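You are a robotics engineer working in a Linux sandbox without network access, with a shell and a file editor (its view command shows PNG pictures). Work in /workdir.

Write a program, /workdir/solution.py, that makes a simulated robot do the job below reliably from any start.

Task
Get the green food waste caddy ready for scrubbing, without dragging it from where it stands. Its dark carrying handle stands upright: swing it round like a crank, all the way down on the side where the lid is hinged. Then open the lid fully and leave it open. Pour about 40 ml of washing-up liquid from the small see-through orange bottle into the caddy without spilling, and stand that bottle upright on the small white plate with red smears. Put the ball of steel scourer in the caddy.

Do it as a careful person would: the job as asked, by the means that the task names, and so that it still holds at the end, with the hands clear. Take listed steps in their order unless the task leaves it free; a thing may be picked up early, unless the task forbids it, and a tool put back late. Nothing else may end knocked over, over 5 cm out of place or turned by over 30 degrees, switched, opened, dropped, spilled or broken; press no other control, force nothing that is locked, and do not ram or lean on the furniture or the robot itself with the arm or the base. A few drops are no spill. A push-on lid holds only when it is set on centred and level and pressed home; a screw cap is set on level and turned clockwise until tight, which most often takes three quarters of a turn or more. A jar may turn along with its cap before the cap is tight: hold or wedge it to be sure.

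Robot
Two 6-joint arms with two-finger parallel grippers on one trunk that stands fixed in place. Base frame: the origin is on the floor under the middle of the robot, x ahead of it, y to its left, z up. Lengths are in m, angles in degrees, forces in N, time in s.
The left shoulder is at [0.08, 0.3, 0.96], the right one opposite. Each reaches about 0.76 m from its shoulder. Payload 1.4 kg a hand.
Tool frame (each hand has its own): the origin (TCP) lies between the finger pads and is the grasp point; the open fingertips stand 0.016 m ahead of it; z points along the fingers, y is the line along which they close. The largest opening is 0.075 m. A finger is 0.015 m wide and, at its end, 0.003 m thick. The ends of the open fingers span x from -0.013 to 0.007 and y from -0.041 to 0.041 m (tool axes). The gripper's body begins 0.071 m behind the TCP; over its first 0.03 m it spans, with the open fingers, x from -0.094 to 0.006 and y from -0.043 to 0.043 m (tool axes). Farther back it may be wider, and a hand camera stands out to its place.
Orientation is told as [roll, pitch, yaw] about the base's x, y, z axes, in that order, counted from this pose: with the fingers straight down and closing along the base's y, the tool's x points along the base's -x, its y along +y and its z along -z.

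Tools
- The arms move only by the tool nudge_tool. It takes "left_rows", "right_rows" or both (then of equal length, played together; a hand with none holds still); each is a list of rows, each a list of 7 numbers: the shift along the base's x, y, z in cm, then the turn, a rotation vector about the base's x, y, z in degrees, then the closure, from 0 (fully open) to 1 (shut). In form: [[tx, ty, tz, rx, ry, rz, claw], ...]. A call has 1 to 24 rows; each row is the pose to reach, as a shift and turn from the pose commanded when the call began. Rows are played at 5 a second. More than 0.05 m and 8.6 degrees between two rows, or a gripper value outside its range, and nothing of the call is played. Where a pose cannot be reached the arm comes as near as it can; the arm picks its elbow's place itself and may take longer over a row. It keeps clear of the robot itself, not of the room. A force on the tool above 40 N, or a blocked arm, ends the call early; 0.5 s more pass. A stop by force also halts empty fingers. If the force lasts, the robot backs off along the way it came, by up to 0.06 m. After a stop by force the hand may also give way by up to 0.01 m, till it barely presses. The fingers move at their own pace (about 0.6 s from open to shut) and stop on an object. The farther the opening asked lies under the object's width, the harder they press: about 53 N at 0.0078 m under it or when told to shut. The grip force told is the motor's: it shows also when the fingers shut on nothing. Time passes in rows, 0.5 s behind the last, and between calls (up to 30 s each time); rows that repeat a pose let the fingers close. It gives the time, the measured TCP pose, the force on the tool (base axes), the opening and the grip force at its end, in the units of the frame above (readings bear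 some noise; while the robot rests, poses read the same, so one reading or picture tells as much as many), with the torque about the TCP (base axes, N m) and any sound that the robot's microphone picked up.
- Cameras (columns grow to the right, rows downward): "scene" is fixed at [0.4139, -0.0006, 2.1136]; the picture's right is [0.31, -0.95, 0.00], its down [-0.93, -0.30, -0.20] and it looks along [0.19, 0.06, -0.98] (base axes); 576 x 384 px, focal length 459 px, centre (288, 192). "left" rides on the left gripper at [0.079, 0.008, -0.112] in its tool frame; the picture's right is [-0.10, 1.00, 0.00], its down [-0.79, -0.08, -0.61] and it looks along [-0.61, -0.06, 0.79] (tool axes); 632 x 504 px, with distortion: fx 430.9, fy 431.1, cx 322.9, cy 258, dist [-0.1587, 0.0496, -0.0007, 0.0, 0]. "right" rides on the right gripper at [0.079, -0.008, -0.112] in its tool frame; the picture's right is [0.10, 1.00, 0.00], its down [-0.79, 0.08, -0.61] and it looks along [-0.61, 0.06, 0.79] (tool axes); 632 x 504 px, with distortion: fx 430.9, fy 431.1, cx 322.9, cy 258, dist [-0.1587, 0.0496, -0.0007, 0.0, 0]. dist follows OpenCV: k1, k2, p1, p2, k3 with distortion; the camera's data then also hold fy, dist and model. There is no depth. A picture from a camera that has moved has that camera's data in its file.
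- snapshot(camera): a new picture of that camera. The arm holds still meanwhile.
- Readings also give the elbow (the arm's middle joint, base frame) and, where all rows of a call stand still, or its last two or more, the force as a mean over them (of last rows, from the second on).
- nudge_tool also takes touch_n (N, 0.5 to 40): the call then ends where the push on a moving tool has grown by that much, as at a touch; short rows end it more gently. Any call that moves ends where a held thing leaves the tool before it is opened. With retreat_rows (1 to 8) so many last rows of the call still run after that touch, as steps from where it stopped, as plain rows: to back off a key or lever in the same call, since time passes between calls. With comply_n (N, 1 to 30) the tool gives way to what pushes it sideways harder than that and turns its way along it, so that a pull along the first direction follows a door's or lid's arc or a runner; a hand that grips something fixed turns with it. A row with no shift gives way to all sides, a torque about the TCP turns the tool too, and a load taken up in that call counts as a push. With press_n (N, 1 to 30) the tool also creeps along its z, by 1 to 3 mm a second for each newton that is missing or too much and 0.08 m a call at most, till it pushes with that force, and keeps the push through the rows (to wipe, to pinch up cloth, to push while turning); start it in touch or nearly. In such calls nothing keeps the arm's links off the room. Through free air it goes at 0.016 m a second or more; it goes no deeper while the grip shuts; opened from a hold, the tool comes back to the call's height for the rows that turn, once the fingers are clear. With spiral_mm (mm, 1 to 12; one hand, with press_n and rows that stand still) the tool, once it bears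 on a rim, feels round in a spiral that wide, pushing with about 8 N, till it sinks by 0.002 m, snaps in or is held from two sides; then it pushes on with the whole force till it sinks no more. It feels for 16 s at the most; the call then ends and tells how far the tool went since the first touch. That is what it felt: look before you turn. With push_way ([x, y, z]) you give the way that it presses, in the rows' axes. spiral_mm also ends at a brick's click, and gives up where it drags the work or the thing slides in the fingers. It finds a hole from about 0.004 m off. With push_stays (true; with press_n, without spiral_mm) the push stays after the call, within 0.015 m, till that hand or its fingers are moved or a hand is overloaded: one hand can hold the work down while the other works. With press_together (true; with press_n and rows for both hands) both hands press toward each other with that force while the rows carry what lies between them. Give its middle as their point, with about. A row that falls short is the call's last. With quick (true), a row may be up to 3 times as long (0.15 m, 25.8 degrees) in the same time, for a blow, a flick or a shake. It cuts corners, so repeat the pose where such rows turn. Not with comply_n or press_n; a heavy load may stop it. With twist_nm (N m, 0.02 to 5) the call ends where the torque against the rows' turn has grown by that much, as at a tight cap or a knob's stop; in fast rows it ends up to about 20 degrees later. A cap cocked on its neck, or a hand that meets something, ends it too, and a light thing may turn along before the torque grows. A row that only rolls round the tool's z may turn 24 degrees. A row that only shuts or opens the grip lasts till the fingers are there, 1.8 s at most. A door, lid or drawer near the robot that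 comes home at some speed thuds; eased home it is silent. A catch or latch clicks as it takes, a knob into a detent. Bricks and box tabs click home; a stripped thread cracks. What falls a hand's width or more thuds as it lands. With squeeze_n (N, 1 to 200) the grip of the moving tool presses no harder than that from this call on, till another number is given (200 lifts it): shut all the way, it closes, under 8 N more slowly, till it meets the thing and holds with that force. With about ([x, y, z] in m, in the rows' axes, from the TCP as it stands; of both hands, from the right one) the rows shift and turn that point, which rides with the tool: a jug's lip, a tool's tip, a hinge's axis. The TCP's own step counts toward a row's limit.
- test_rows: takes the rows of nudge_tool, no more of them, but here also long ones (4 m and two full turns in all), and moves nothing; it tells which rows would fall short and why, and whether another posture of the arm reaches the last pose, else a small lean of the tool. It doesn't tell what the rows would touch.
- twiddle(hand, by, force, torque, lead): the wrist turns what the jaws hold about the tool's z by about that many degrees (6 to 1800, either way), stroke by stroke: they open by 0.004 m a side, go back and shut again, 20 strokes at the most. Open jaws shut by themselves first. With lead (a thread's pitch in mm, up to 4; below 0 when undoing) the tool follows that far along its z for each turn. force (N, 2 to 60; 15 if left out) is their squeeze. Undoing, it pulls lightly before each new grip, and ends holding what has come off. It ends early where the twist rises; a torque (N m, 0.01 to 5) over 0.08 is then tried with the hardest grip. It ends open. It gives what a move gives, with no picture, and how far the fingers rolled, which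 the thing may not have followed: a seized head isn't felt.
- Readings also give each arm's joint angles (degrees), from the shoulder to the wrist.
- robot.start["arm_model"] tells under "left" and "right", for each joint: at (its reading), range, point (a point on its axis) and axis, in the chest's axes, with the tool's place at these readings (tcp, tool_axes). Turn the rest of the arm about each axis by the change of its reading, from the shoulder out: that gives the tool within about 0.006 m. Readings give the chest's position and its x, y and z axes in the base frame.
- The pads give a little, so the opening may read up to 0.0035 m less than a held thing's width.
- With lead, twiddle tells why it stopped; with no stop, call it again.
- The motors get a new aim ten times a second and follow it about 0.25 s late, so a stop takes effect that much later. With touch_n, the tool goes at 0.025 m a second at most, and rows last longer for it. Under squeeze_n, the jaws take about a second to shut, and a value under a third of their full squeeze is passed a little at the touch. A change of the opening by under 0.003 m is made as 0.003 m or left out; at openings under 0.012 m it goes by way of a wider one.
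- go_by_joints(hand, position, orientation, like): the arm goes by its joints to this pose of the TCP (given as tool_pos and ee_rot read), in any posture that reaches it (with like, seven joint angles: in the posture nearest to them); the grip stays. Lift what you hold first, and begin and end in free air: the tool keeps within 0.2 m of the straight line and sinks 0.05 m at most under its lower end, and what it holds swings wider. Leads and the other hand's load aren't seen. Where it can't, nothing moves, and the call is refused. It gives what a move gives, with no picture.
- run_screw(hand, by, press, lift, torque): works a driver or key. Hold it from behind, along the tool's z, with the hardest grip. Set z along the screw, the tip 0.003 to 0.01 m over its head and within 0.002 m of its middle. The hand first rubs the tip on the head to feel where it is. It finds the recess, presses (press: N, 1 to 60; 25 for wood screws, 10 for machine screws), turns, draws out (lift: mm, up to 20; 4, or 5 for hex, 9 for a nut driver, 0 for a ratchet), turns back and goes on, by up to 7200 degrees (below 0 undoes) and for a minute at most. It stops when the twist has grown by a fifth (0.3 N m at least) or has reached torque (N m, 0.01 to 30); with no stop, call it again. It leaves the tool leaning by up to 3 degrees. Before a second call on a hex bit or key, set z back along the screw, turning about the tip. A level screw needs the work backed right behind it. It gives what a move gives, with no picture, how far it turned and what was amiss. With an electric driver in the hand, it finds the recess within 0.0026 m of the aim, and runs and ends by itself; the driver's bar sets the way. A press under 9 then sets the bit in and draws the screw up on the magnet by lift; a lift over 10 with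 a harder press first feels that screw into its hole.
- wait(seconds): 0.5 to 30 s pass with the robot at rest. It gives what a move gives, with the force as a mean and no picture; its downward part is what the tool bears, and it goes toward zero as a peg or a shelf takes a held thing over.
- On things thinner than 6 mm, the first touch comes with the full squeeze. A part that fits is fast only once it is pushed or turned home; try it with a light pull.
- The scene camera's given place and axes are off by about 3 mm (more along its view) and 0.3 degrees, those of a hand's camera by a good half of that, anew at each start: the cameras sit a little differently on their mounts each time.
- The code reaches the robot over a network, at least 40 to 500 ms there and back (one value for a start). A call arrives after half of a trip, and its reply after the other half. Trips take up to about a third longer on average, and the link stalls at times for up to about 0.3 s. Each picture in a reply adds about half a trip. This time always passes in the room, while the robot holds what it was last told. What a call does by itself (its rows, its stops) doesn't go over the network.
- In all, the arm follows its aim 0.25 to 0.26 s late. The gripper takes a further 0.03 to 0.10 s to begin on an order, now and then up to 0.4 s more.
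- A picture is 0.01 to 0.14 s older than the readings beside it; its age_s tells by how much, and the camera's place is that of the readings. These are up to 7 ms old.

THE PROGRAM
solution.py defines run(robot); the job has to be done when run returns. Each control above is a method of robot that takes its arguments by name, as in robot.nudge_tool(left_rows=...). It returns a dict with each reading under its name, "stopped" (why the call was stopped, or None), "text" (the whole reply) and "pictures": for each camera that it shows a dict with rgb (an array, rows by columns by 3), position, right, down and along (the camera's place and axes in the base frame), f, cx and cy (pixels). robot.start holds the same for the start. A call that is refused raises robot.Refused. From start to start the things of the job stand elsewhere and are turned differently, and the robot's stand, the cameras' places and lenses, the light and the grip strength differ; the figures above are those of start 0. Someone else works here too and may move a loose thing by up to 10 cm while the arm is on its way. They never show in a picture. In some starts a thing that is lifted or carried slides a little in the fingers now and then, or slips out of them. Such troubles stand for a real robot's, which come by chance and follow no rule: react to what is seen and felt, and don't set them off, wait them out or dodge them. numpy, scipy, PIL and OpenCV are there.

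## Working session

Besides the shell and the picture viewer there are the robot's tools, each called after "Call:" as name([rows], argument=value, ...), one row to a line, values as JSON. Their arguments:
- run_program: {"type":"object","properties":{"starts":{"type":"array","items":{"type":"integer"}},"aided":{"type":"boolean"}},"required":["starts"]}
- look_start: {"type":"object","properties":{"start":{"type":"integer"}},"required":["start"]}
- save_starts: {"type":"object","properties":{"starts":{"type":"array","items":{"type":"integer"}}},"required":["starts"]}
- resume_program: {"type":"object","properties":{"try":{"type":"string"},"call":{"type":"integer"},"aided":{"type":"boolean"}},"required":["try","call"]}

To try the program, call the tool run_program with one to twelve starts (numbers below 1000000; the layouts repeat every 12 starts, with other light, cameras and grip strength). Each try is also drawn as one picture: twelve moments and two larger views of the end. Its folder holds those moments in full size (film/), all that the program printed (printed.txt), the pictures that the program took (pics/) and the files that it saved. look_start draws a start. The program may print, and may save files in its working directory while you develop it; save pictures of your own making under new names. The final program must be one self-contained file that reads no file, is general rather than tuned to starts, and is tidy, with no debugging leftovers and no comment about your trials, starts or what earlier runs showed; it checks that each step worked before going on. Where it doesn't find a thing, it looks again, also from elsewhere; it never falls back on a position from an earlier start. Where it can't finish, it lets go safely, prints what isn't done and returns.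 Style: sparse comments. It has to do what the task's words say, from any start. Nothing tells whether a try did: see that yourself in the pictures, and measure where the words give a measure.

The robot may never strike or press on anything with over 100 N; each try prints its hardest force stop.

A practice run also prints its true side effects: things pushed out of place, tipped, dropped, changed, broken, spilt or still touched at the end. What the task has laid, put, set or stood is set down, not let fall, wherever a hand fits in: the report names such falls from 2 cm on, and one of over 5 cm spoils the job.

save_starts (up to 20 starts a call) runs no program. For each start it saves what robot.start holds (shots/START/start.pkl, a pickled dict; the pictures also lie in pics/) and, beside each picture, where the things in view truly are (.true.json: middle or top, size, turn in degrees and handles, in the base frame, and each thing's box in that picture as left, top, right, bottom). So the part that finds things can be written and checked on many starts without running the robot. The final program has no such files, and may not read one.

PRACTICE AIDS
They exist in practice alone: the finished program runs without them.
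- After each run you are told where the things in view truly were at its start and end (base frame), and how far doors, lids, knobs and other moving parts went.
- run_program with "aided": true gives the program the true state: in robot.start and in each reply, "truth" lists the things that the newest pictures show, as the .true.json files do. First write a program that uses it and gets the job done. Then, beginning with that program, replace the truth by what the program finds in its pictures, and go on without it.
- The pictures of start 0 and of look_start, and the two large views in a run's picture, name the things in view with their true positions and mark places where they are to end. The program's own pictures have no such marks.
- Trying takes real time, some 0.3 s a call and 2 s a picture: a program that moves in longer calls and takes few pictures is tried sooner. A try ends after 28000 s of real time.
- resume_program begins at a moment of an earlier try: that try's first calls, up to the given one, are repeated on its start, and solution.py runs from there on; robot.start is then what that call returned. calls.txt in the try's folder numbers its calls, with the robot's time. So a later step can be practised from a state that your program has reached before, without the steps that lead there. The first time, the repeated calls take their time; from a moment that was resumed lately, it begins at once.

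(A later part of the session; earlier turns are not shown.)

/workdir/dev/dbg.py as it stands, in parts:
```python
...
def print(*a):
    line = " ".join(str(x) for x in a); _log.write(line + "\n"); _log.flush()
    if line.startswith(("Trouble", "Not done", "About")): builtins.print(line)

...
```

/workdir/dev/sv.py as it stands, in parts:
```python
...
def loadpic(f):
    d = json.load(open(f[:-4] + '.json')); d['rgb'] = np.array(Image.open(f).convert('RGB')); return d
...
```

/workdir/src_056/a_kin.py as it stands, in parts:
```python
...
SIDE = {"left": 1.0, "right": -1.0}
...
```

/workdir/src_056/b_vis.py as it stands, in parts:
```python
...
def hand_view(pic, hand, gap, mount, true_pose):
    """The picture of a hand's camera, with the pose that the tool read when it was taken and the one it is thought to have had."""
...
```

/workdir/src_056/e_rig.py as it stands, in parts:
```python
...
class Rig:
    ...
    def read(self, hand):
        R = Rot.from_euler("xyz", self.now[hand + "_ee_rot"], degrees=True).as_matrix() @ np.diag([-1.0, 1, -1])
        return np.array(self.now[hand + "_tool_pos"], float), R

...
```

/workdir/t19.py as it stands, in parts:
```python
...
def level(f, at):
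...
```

```bash
cd /workdir && cmp solution.py final_056.py && echo same && wc solution.py && ls runs | tail -30 && cat t19.py
```

```text
same
 1743 11380 86603 solution.py
053_start131
054_start122
055_start105
055_start117
055_start129
055_start93
056_start132
056_start133
056_start134
056_start135
056_start136
056_start137
056_start138
056_start139
056_start140
056_start141
056_start142
056_start143
057_start144
057_start145
057_start146
057_start147
057_start148
057_start149
057_start150
057_start151
057_start152
057_start153
057_start154
057_start155
__name__ = 'x'
exec(open('/workdir/dev/sv.py').read())
START = {0: (638, -152), 1: (650, -192), 2: (657, -205), 3: (659, -207), 4: (643, -289), 5: (588, -332), 6: (814, -249), 7: (603, -241), 8: (737, -237), 9: (661, -263), 10: (599, -195), 11: (587, -231)}
PLATE = {0: (454, -181), 1: (467, -234), 2: (459, -243), 3: (456, -239), 4: (448, -252), 5: (430, -300), 6: (597, -284), 7: (418, -187), 8: (539, -237), 9: (489, -278), 10: (430, -200), 11: (419, -277)}
def level(f, at):
    cam = 'left' if 'left' in f else 'right'; pic = loadpic(f)
    class R:
        start = {h + k: v for h in SIDE for k, v in (('_ee_rot', [0, 0, 0]), ('_tool_pos', [0.3, 0, 0.9]), ('_finger_gap', 0.075))}
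        def snapshot(self, camera): return {'pictures': {camera: pic}}
    j = Job(R()); rd = hand_view(pic, cam, 0.075, 0, lambda *p: p).read; j.read = lambda hand: rd; j.mount[cam] = 0
    local = (at + 0.06 * UP - rd[0]) @ rd[1]
    if not (0.01 < local[2] < 0.16 and abs(local[1]) < 0.04 and abs(local[0]) < 0.07): return
    j.world.things['bottle'] = at; view = j.picture(cam)
    fit = best(filter(None, [j.sight(cam, view, bottle_seen(view, at), (at, np.eye(3)), [[0.055], [0.075]], [0.02], firm=False), last[0]]))
    if fit.support > 0.45:
        view.covers.append(fit.p + np.vstack([ROUND * 0.04 - 0.02 * UP, ROUND * 0.04 + 0.016 * UP]))
        shape = bottle_seen(view, fit.p, fit.R)
        fit = best(Fit(view, shape, (fit.p - dz * UP, fit.R), [0.004] * 3 + [2] * 3 + [0.01], sig, [fit.own[0] + dz], fit.p + 0.07 * UP) for dz in (-0.002, 0, 0.002, 0.004, 0.006) for sig in (FINE, COARSE))
    if fit.support > 0.6: return volume(fit.own[0], UP), fit.support
for D in sys.argv[1:]:
    L = int(D.split('start')[1]) % 12; fs = [f for f in sorted(glob.glob(D + '/pics/*t.png'))][4:]
    a = [r for r in (level(f, np.r_[START[L], 900] / 1e3) for f in fs[:-8]) if r][:4]
    b = [r for r in (level(f, np.r_[PLATE[L], 907] / 1e3 + [0.005, 0.002, 0]) for f in fs[-7:]) if r]
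    print(D[5:], 'before', ['%.0f(%.2f)' % r for r in a], 'after', ['%.0f(%.2f)' % r for r in b], 'diff %.1f' % (np.median([r[0] for r in a]) - max(b, key=lambda r: r[1])[0]) if a and b else '', open(D + '/printed.txt').read().split('\n')[-2], flush=True)
```

```bash
cd /workdir && (python3 t19.py runs/057_start14[4-9] > a19.txt 2>&1 & python3 t19.py runs/057_start15* > b19.txt 2>&1; wait); cat a19.txt b19.txt; for d in runs/057_start148 runs/057_start151 runs/057_start153; do echo == $d; cat $d/printed.txt; done
```

```text
057_start144 before ['248(0.71)', '249(0.75)', '243(0.65)'] after ['211(0.85)'] diff 36.5 About 38 ml poured.
057_start145 before ['214(0.89)', '211(0.84)', '211(0.78)'] after ['175(0.88)'] diff 35.6 About 38 ml poured.
057_start146 before ['256(0.63)'] after ['212(0.75)'] diff 44.3 About 39 ml poured.
057_start147 before ['248(0.70)', '248(0.71)', '242(0.70)'] after ['208(0.86)'] diff 40.0 About 40 ml poured.
057_start148 before ['237(0.84)', '235(0.84)', '235(0.80)'] after ['195(0.85)'] diff 39.1 About 39 ml poured.
057_start149 before ['299(0.81)', '298(0.81)', '296(0.82)'] after ['254(0.88)'] diff 43.4 About 40 ml poured.
057_start150 before ['257(0.67)'] after ['206(0.85)'] diff 51.2 About 39 ml poured.
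057_start151 before ['264(0.86)', '262(0.84)', '261(0.81)', '254(0.79)'] after ['221(0.88)'] diff 40.4 About 41 ml poured.
057_start152 before ['252(0.74)', '255(0.79)'] after ['215(0.87)'] diff 38.2 About 39 ml poured.
057_start153 before ['227(0.77)', '224(0.73)', '220(0.67)'] after ['183(0.87)'] diff 40.8 About 46 ml poured.
057_start154 before ['266(0.79)', '262(0.77)', '264(0.77)'] after ['220(0.87)'] diff 44.3 About 39 ml poured.
057_start155 before ['225(0.85)', '224(0.88)', '221(0.80)'] after ['182(0.84)'] diff 41.7 About 40 ml poured.
== runs/057_start148
Trouble: the caddy is not where it was
About 39 ml poured.
== runs/057_start151
About 41 ml poured.
== runs/057_start153
About 46 ml poured.
```

View /workdir/runs/057_start153/film.png

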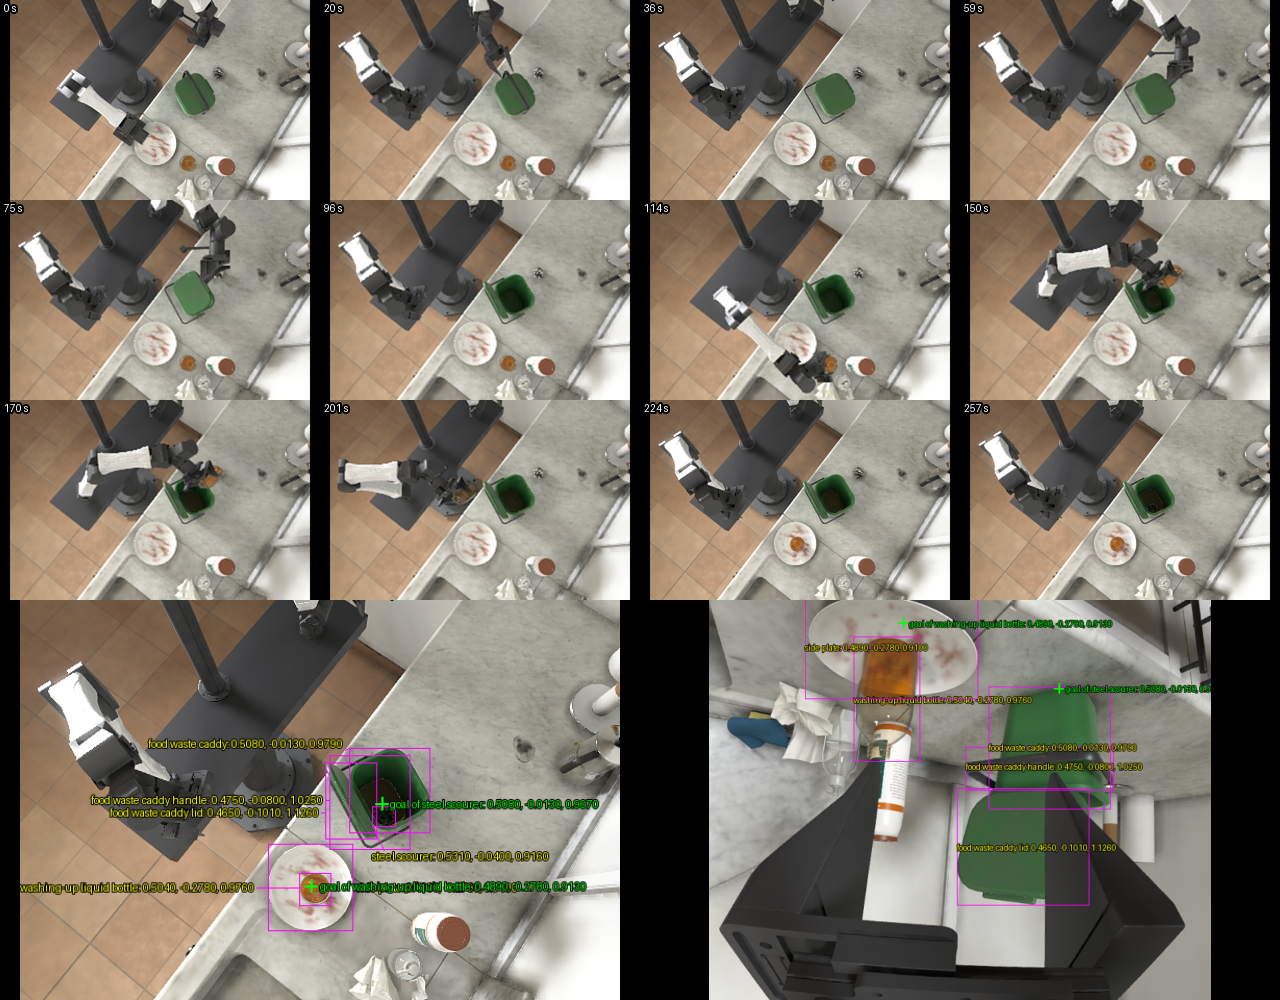

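```bash
cd /workdir && cat t18.py; echo; python3 t17.py runs/057_start150 runs/057_start146; ls runs/057_start150/pics | grep png | tr '\n' ' '; cat runs/057_start150/calls.txt | cut -c1-160 | head -150
```

```text
import sys
args = sys.argv[1:]; sys.argv = sys.argv[:1]
exec(open('t19.py').read().replace('    if fit.support > 0.6: return', '    TILES.append((f, view, fit))\n    if fit.support > 0.6: return'))
rows = []
for D in args:
    L = int(D.split('start')[1]) % 12; fs = [f for f in sorted(glob.glob(D + '/pics/*t.png'))][4:]
    TILES = []
    for f in fs[:-8]:
        if len(TILES) < 1: level(f, np.r_[START[L], 900] / 1e3)
    first = TILES[0]; TILES = []
    for f in fs[-7:]: level(f, np.r_[PLATE[L], 907] / 1e3 + [0.005, 0.002, 0])
    row = []
    for f, view, fit in (first, max(TILES, key=lambda t: t[2].support)):
        im = np.array(Image.open(f).convert('RGB')); c = view.pixels(fit.p + 0.065 * UP).round().astype(int); k = 2
        big = cv2.resize(im, None, fx=k, fy=k, interpolation=cv2.INTER_CUBIC); raw = big.copy()
        i, j, t, kind = (view.covers.pop(), outline(view, fit.parts(fit.x)))[1]; C = np.vstack([q for _, q in fit.parts(fit.x)]); px = view.pixels(C[i] + t * (C[j] - C[i]))
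        for a, h in zip(px, np.ones(len(px))): cv2.circle(big, tuple(int(q) for q in np.round(k * a + 0.5)), 1, (255, 0, 255) if h > .3 else (0, 0, 255), -1)
        big = np.pad(big, ((400, 400), (400, 400), (0, 0)))[k * c[1] + 90:k * c[1] + 710, k * c[0] + 240:k * c[0] + 560][::-1, ::-1].copy()
        cv2.putText(big, '%s %.0f' % (D[-3:], volume(fit.own[0], UP)), (5, 20), 0, 0.7, (255, 255, 0), 2); row.append(big)
    rows.append(np.hstack(row))
Image.fromarray(np.vstack([np.hstack(rows[i:i + 2]) for i in range(0, len(rows), 2)])).save('m.png')

057_start150 before ['254(0.71)'] after ['207(0.86)'] diff 47.8 About 39 ml poured.
057_start146 before ['259(0.72)', '259(0.64)', '260(0.59)'] after ['206(0.62)'] diff 53.0 About 39 ml poured.
000_left.png 000_right.png 000_scene.png 002_scene.png 003_left.png 004_right.png 008_left.png 012_left.png 015_left.png 019_left.png 025_scene.png 029_left.png 035_left.png 039_left.png 044_left.png 054_left.png 058_left.png 063_left.png 069_left.png 076_scene.png 080_right.png 082_right.png 087_right.png 093_right.png 103_scene.png 113_right.png 116_scene.png 120_right.png 125_right.png 131_right.png 139_right.png 143_right.png 145_scene.png 147_right.png 157_scene.png 159_right.png 169_scene.png 171_right.png 173_right.png 177_right.png 179_scene.png 181_right.png 191_scene.png 193_right.png 195_scene.png 197_right.png 206_right.png 208_scene.png 211_left.png 215_left.png 222_scene.png 223_left.png 229_scene.png 1 3.1 s nudge_tool
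2 3.3 s snapshot
3 5.6 s snapshot
4 6.1 s snapshot
5 8.9 s nudge_tool
6 11.8 s nudge_tool
7 11.9 s snapshot
8 13.5 s nudge_tool
9 14.4 s nudge_tool
10 14.5 s snapshot
11 16.0 s nudge_tool
12 17.9 s nudge_tool
13 18.1 s snapshot
14 19.2 s nudge_tool
15 21.1 s nudge_tool
16 21.2 s snapshot
17 22.3 s nudge_tool
18 24.2 s nudge_tool
19 25.8 s nudge_tool
20 29.5 s nudge_tool
21 29.7 s snapshot
22 36.1 s nudge_tool
23 39.6 s nudge_tool
24 39.8 s snapshot
25 41.9 s nudge_tool
26 42.8 s nudge_tool
27 43.6 s nudge_tool
28 44.5 s nudge_tool
29 44.7 s snapshot
30 46.1 s nudge_tool
31 47.0 s nudge_tool
32 47.2 s snapshot
33 48.4 s nudge_tool
34 49.3 s nudge_tool
35 50.2 s nudge_tool
36 51.1 s nudge_tool
37 51.2 s snapshot
38 52.3 s nudge_tool
39 53.2 s nudge_tool
40 54.1 s nudge_tool
41 54.9 s nudge_tool
42 56.4 s nudge_tool
43 57.3 s nudge_tool
44 58.2 s nudge_tool
45 58.3 s snapshot
46 60.7 s nudge_tool
47 62.0 s nudge_tool
48 62.8 s nudge_tool
49 63.0 s snapshot
50 65.3 s nudge_tool
51 66.2 s nudge_tool
52 67.5 s nudge_tool
53 67.6 s snapshot
54 69.9 s nudge_tool
55 71.4 s nudge_tool
56 72.5 s nudge_tool
57 74.1 s nudge_tool
58 74.2 s snapshot
59 76.8 s nudge_tool
60 78.4 s nudge_tool
61 80.5 s nudge_tool
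62 84.1 s nudge_tool
63 84.3 s snapshot
64 89.1 s nudge_tool
65 92.8 s nudge_tool
66 93.0 s snapshot
67 95.2 s nudge_tool
68 95.3 s snapshot
69 98.0 s nudge_tool
70 98.8 s nudge_tool
71 99.7 s nudge_tool
72 99.9 s snapshot
73 101.5 s nudge_tool
74 102.4 s nudge_tool
75 103.3 s nudge_tool
76 104.2 s nudge_tool
77 104.3 s snapshot
78 105.8 s nudge_tool
79 106.6 s nudge_tool
80 109.7 s nudge_tool
81 112.8 s nudge_tool
82 113.6 s nudge_tool
83 118.2 s nudge_tool
84 123.0 s nudge_tool
85 123.1 s snapshot
86 125.2 s nudge_tool
87 126.5 s nudge_tool
88 127.3 s nudge_tool
89 128.2 s nudge_tool
90 129.1 s nudge_tool
91 131.2 s nudge_tool
92 132.9 s nudge_tool
93 135.7 s nudge_tool
94 135.9 s snapshot
95 139.3 s nudge_tool
96 139.4 s snapshot
97 144.4 s nudge_tool
98 147.1 s nudge_tool
99 147.3 s snapshot
100 148.9 s nudge_tool
101 149.8 s nudge_tool
102 150.7 s nudge_tool
103 151.6 s nudge_tool
104 151.7 s snapshot
105 153.4 s nudge_tool
106 154.2 s nudge_tool
107 155.1 s nudge_tool
108 156.0 s nudge_tool
109 156.1 s snapshot
110 157.7 s nudge_tool
111 158.6 s nudge_tool
112 160.2 s nudge_tool
113 162.9 s nudge_tool
114 164.0 s nudge_tool
115 167.4 s wait
116 167.5 s snapshot
117 178.7 s nudge_tool
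118 179.6 s nudge_tool
119 179.8 s snapshot
120 182.0 s nudge_tool
121 182.2 s snapshot
122 185.1 s wait
123 185.3 s snapshot
124 189.9 s nudge_tool
125 190.7 s nudge_tool
126 191.6 s nudge_tool
127 192.5 s nudge_tool
128 193.4 s nudge_tool
129 194.2 s nudge_tool
130 196.5 s nudge_tool
131 197.4 s nudge_tool
132 197.5 s snapshot
133 200.3 s wait
134 200.4 s snapshot
135 204.9 s nudge_tool
136 205.8 s nudge_tool
137 206.7 s nudge_tool
138 207.6 s nudge_tool
139 208.4 s nudge_tool
140 209.3 s nudge_tool
141 211.6 s nudge_tool
142 212.5 s nudge_tool
143 212.7 s snapshot
144 215.4 s wait
145 215.6 s snapshot
146 223.0 s wait
147 223.1 s snapshot
148 227.2 s nudge_tool
149 228.1 s nudge_tool
150 228.2 s snapshot
```

```bash
cd /workdir && python3 t18.py runs/057_start150 runs/057_start146 runs/057_start153 runs/057_start148 && echo ok
```

```text
ok
```

View /workdir/m.png

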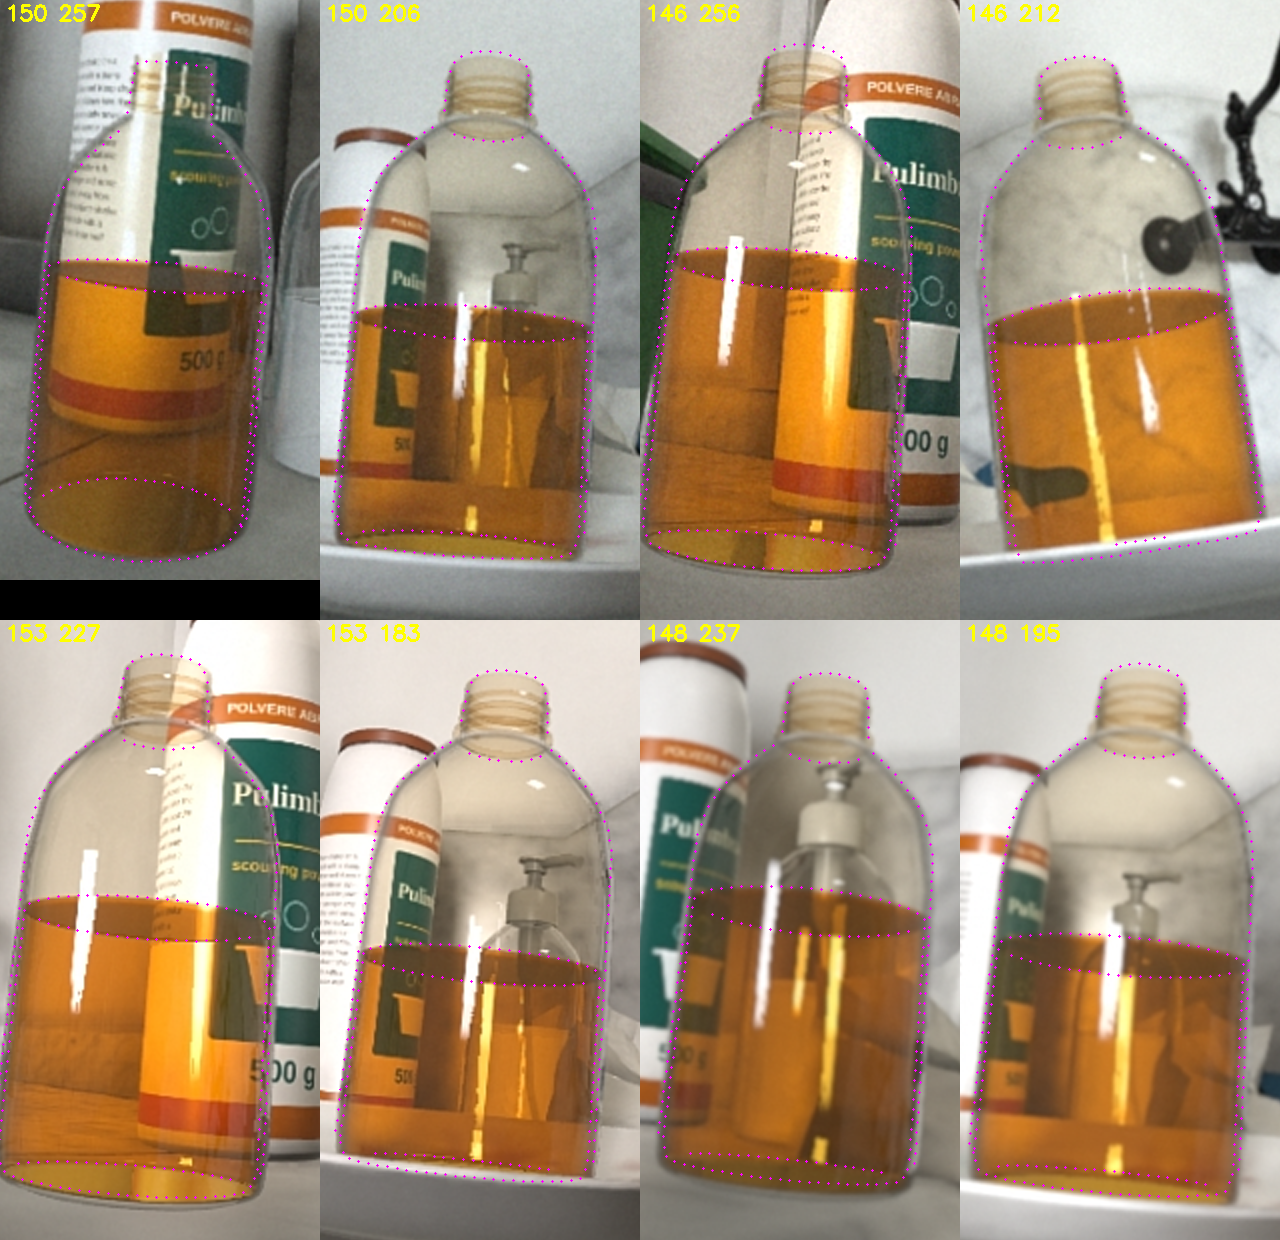

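```bash
cd /workdir && python3 - <<'E'
from PIL import Image, ImageDraw
D='runs/057_start150/pics/'
fs=['082','087','093','113','120','125','131','139','147','181','193','197']
W=Image.new('RGB',(4*421,3*336))
for i,f in enumerate(fs):
    im=Image.open(D+f+'_right.png').convert('RGB').rotate(180).resize((421,336)); ImageDraw.Draw(im).text((5,5),f,fill=(255,0,255)); W.paste(im,(421*(i%4),336*(i//4)))
W.save('m150.png')
E
grep -n "not where it was" -B14 -A6 solution.py; ls runs/057_start148/pics | grep png | tr '\n' ' '
```

```text
1247-        for sigmas, guess in trials if fresh else [(FINE, 0.0), (COARSE, 0.0)]:
1248-            fit = best(filter(None, [fit] + [Fit(view, shape, pose, doubt, sigmas, own, view.tool[0], guess=guess) for own in owns]))
1249-            if firm and fit.support > 0.62:
1250-                break
1251-        if fit.support > (0.42 if fresh else 0.34) and fit.hits.sum() > 20 and fit.surprise < 7:
1252-            if firm:
1253-                self.correct(hand, view, fit)
1254-            return fit
1255-
1256-    def sight_caddy(self, hand, handle=1.0, lid=0.0, needed=False):
1257-        """`handle` and `lid` are how far each may be off its supposed angle."""
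1258-        world = self.world
1259-        fit = self.sight(hand, self.picture(hand), caddy_shape, (world.origin, world.axes), [(world.handle, world.lid)], (handle, lid))
1260-        if needed and not fit:
1261:            raise Failed("the caddy is not where it was")
1262-        return fit
1263-
1264-    def check_lid(self, hand, lid):
1265-        """The lid must have come along with the hand to that angle, and the caddy must not."""
1266-        world = self.world
1267-        owns = [(world.handle, guess) for guess in (lid, 0, LID_OPEN)]
1268-        fit = self.sight(hand, self.picture(hand), caddy_shape, (world.origin, world.axes), owns, (1, 6), firm=False)
1269-        world.lid = fit.own[1] if fit else lid
1270-        if (world.lid < 2 or np.linalg.norm(fit.x[:2]) > 0.012) if fit else lid < 60:
1271-            raise Failed("the lid did not come along")
1272-
1273-    def sight_bottle(self, hand, needed=True):
1274-        view, at = self.picture(hand), self.world.things["bottle"]
1275-        fit = self.sight(hand, view, bottle_seen(view, at), (at, np.eye(3)), [[0.075]], [0.02])
1276-        if needed and not fit:
1277:            raise Failed("the bottle is not where it was")
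1278-        return fit
1279-
1280-    def check_caddy(self):
1281-        """An arm only hides green: if there is any where the last survey saw none, the caddy has moved."""
1282-        scene = self.picture("scene")
1283-        fresh = np.argwhere(green_mask(scene, 0.16) > self.was_green)[:, ::-1]
1284-        far = 0.24 * scene.f / np.linalg.norm(self.world.origin - scene.at)
1285-        if (np.linalg.norm(fresh - scene.pixels(self.world.origin + 0.15 * UP), axis=1) < far).sum() > 40:
1286:            raise Failed("the caddy is not where it was")
1287-
1288-    def approach(self, hand, pose, lid=0.0):
1289-        """Brings a hand before the caddy and makes sure that it still stands there."""
1290-        self.travel(hand, pose)
1291-        if not self.sight_caddy(hand, lid=lid):
1292-            self.check_caddy()
--
1626-        world = self.world
1627-        at = self.locate("plate") + PLATE_WELL
1628-        hand = self.fetch(lambda hand, hold: stand_plan(world, hand, hold, at))
1629-        if hand:
1630-            self.stand_bottle(hand, None)
1631-
1632-    def pick_scourer(self):
1633-        world, planned = self.world, self.locate("scourer")
1634-        plan = usable(cheapest(pick_plan(world, hand, planned + 0.012 * UP) for hand in SIDE), "take the scourer")
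1635-        hand, poses = plan.hand, plan.poses()
1636-        self.grip(hand, OPEN)
1637-        self.travel(hand, poses[0])
1638-        for p, R in poses[1:3]:
1639-            if not self.spy("scourer", self.picture(hand), world.things["scourer"], 0.04):
1640:                raise Failed("the scourer is not where it was")
1641-            shift = world.things["scourer"] - planned
1642-            self.goto(hand, (p + shift, R), within=0.002, tries=2)
1643-        self.grip(hand, 0, 15)
1644-        if not self.grasps(hand):
1645-            self.grip(hand, OPEN)
1646-            raise Failed("the fingers missed the scourer")
000_left.png 000_right.png 000_scene.png 002_scene.png 003_left.png 004_right.png 008_right.png 012_right.png 016_right.png 020_right.png 027_scene.png 031_right.png 037_right.png 039_scene.png 043_scene.png 047_right.png 053_right.png 059_right.png 063_right.png 069_right.png 075_right.png 081_right.png 087_right.png 095_scene.png 099_right.png 104_right.png 110_right.png 120_right.png 123_right.png 125_scene.png 127_right.png 139_scene.png 141_right.png 153_scene.png 155_right.png 168_scene.png 170_right.png 173_scene.png 175_right.png 184_right.png 186_scene.png 189_left.png 192_left.png 199_scene.png 200_left.png 207_scene.png 
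```

View /workdir/m150.png

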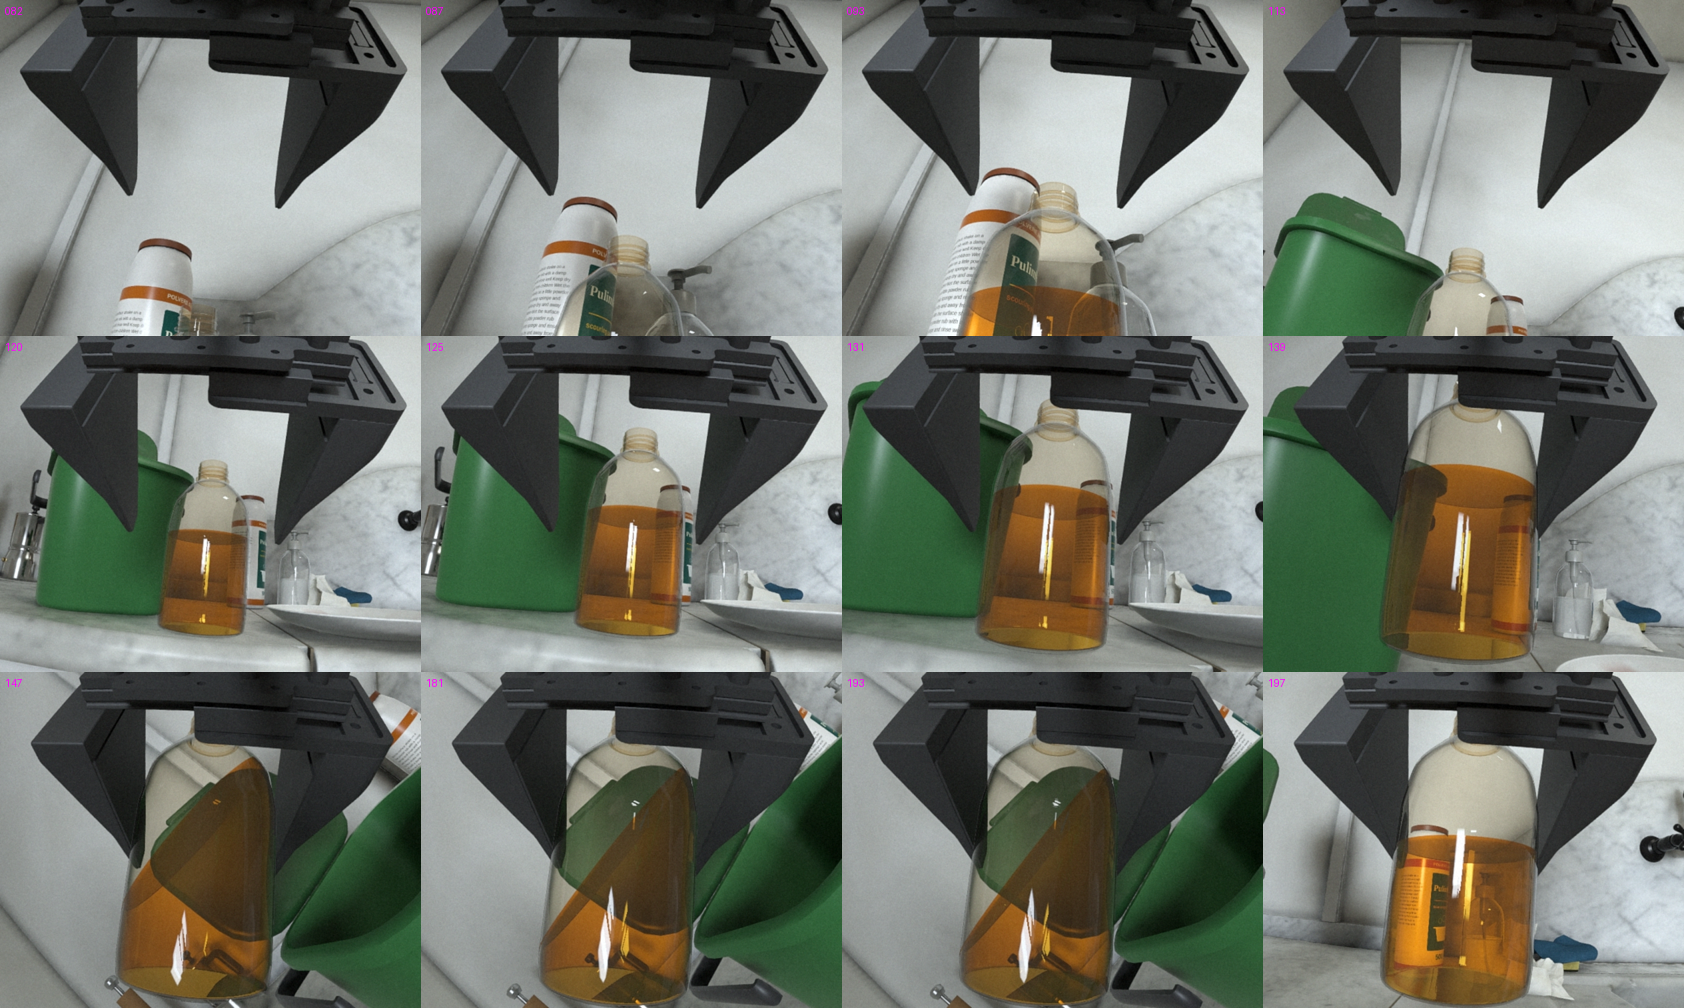

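View /workdir/runs/057_start148/film.png

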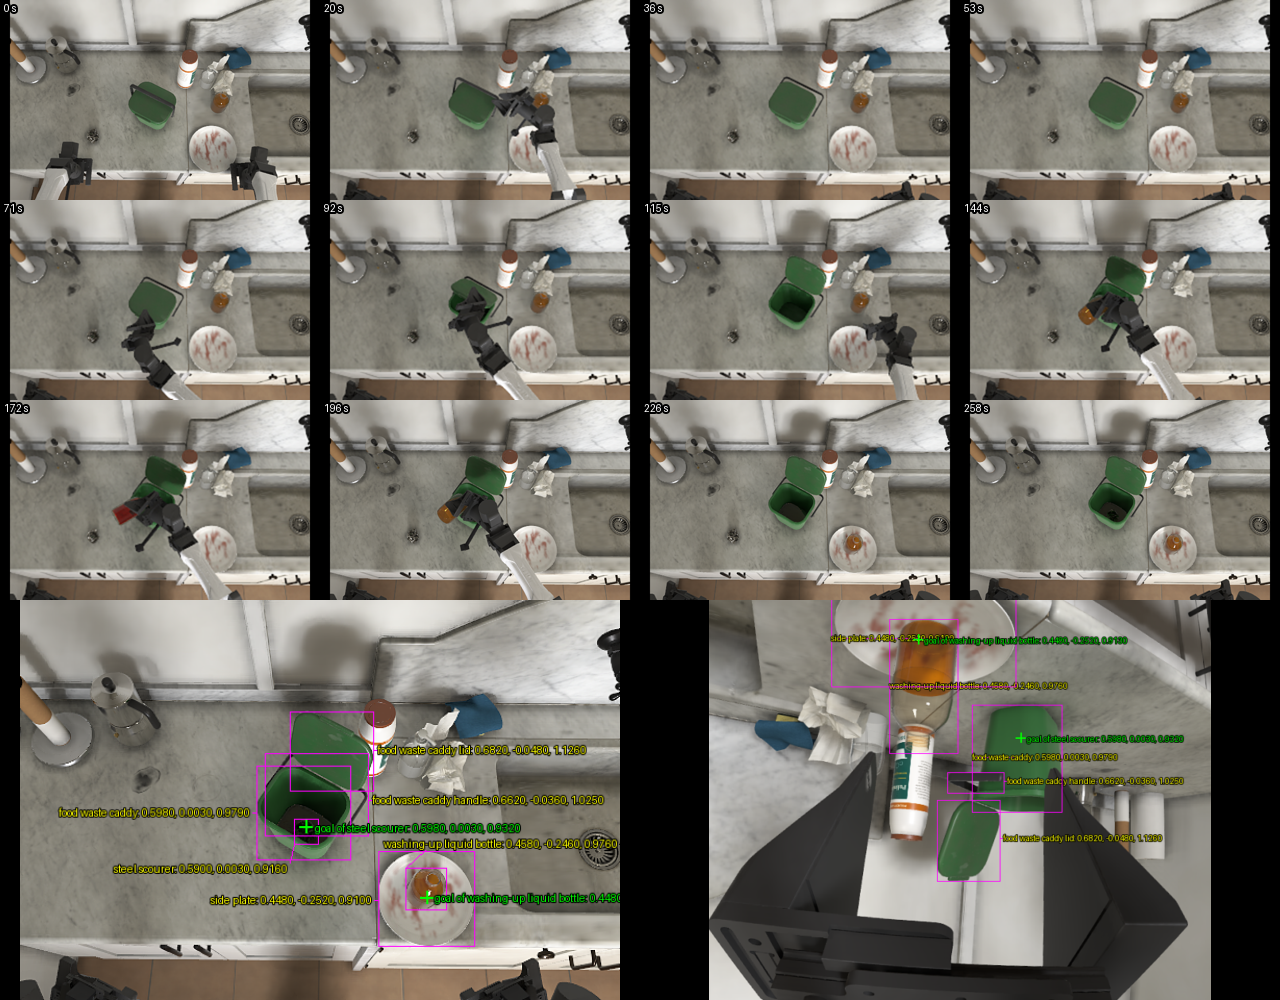

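View /workdir/runs/057_start151/film.png

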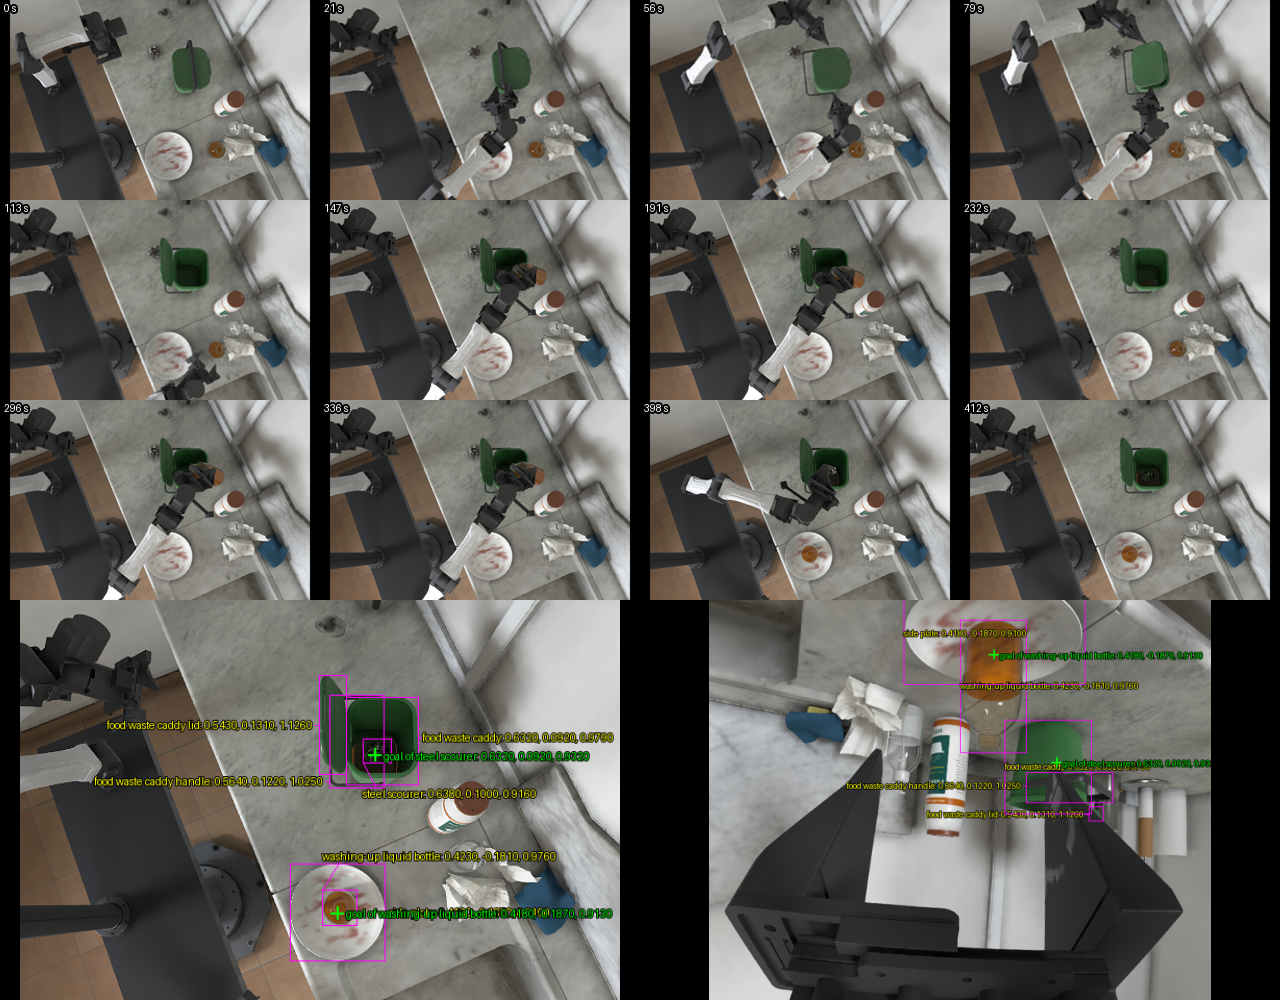

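```bash
cd /workdir && cat > t20.py <<'E'
import sys
sys.argv = sys.argv[:1]
exec(open('t19.py').read())
D='runs/057_start150/pics/'
pic=loadpic(D+'131_right.png')
import json
for f in ('120','125','131'):
    pic=loadpic(D+f+'_right.png')
    class R:
        start = {h + k: v for h in SIDE for k, v in (('_ee_rot', [0, 0, 0]), ('_tool_pos', [0.3, 0, 0.9]), ('_finger_gap', 0.075))}
    rd = hand_view(pic, 'right', 0.075, 0, lambda *p: p).read
    print(f, rd[0].round(3))
rd0 = hand_view(loadpic(D+'139_right.png'), 'right', 0.075, 0, lambda *p: p).read
at = np.r_[rd0[0][:2], 0.9]
print(at)
for f in ('120','125','131'):
    print(f, level(D+f+'_right.png', at))
E
python3 t20.py
python3 - <<'E'
from PIL import Image, ImageDraw
import glob
def sheet(fs,out,n=4):
    W=Image.new('RGB',(n*421,((len(fs)+n-1)//n)*336))
    for i,f in enumerate(fs):
        im=Image.open(f).convert('RGB').resize((421,336)); ImageDraw.Draw(im).text((5,5),f[-24:],fill=(255,0,255)); W.paste(im,(421*(i%n),336*(i//n)))
    W.save(out)
D='/workdir/runs/057_start148/pics/'
sheet([D+f for f in ('027_scene.png','031_right.png','037_right.png','039_scene.png','043_scene.png','047_right.png','053_right.png','059_right.png')],'/workdir/m148.png')
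fs=sorted(glob.glob('/workdir/runs/057_start151/pics/*_right.png')); print([f[-13:-10] for f in fs])
sheet(fs[-28:-8],'/workdir/m151.png',5)
E
```

```text
120 [ 0.5 -0.1  1. ]
125 [ 0.5 -0.1  1. ]
131 [ 0.5 -0.1  1. ]
[ 0.6 -0.1  0.9]
120 (245.80302700627934, np.float64(0.7719806923111672))
125 (243.19734120762618, np.float64(0.71140624778473))
131 (241.46021734185743, np.float64(0.710580474343023))
['000', '004', '008', '012', '016', '019', '033', '040', '046', '057', '077', '083', '086', '095', '098', '104', '107', '110', '117', '132', '137', '148', '154', '157', '163', '171', '174', '178', '180', '184', '189', '202', '216', '220', '227']
```

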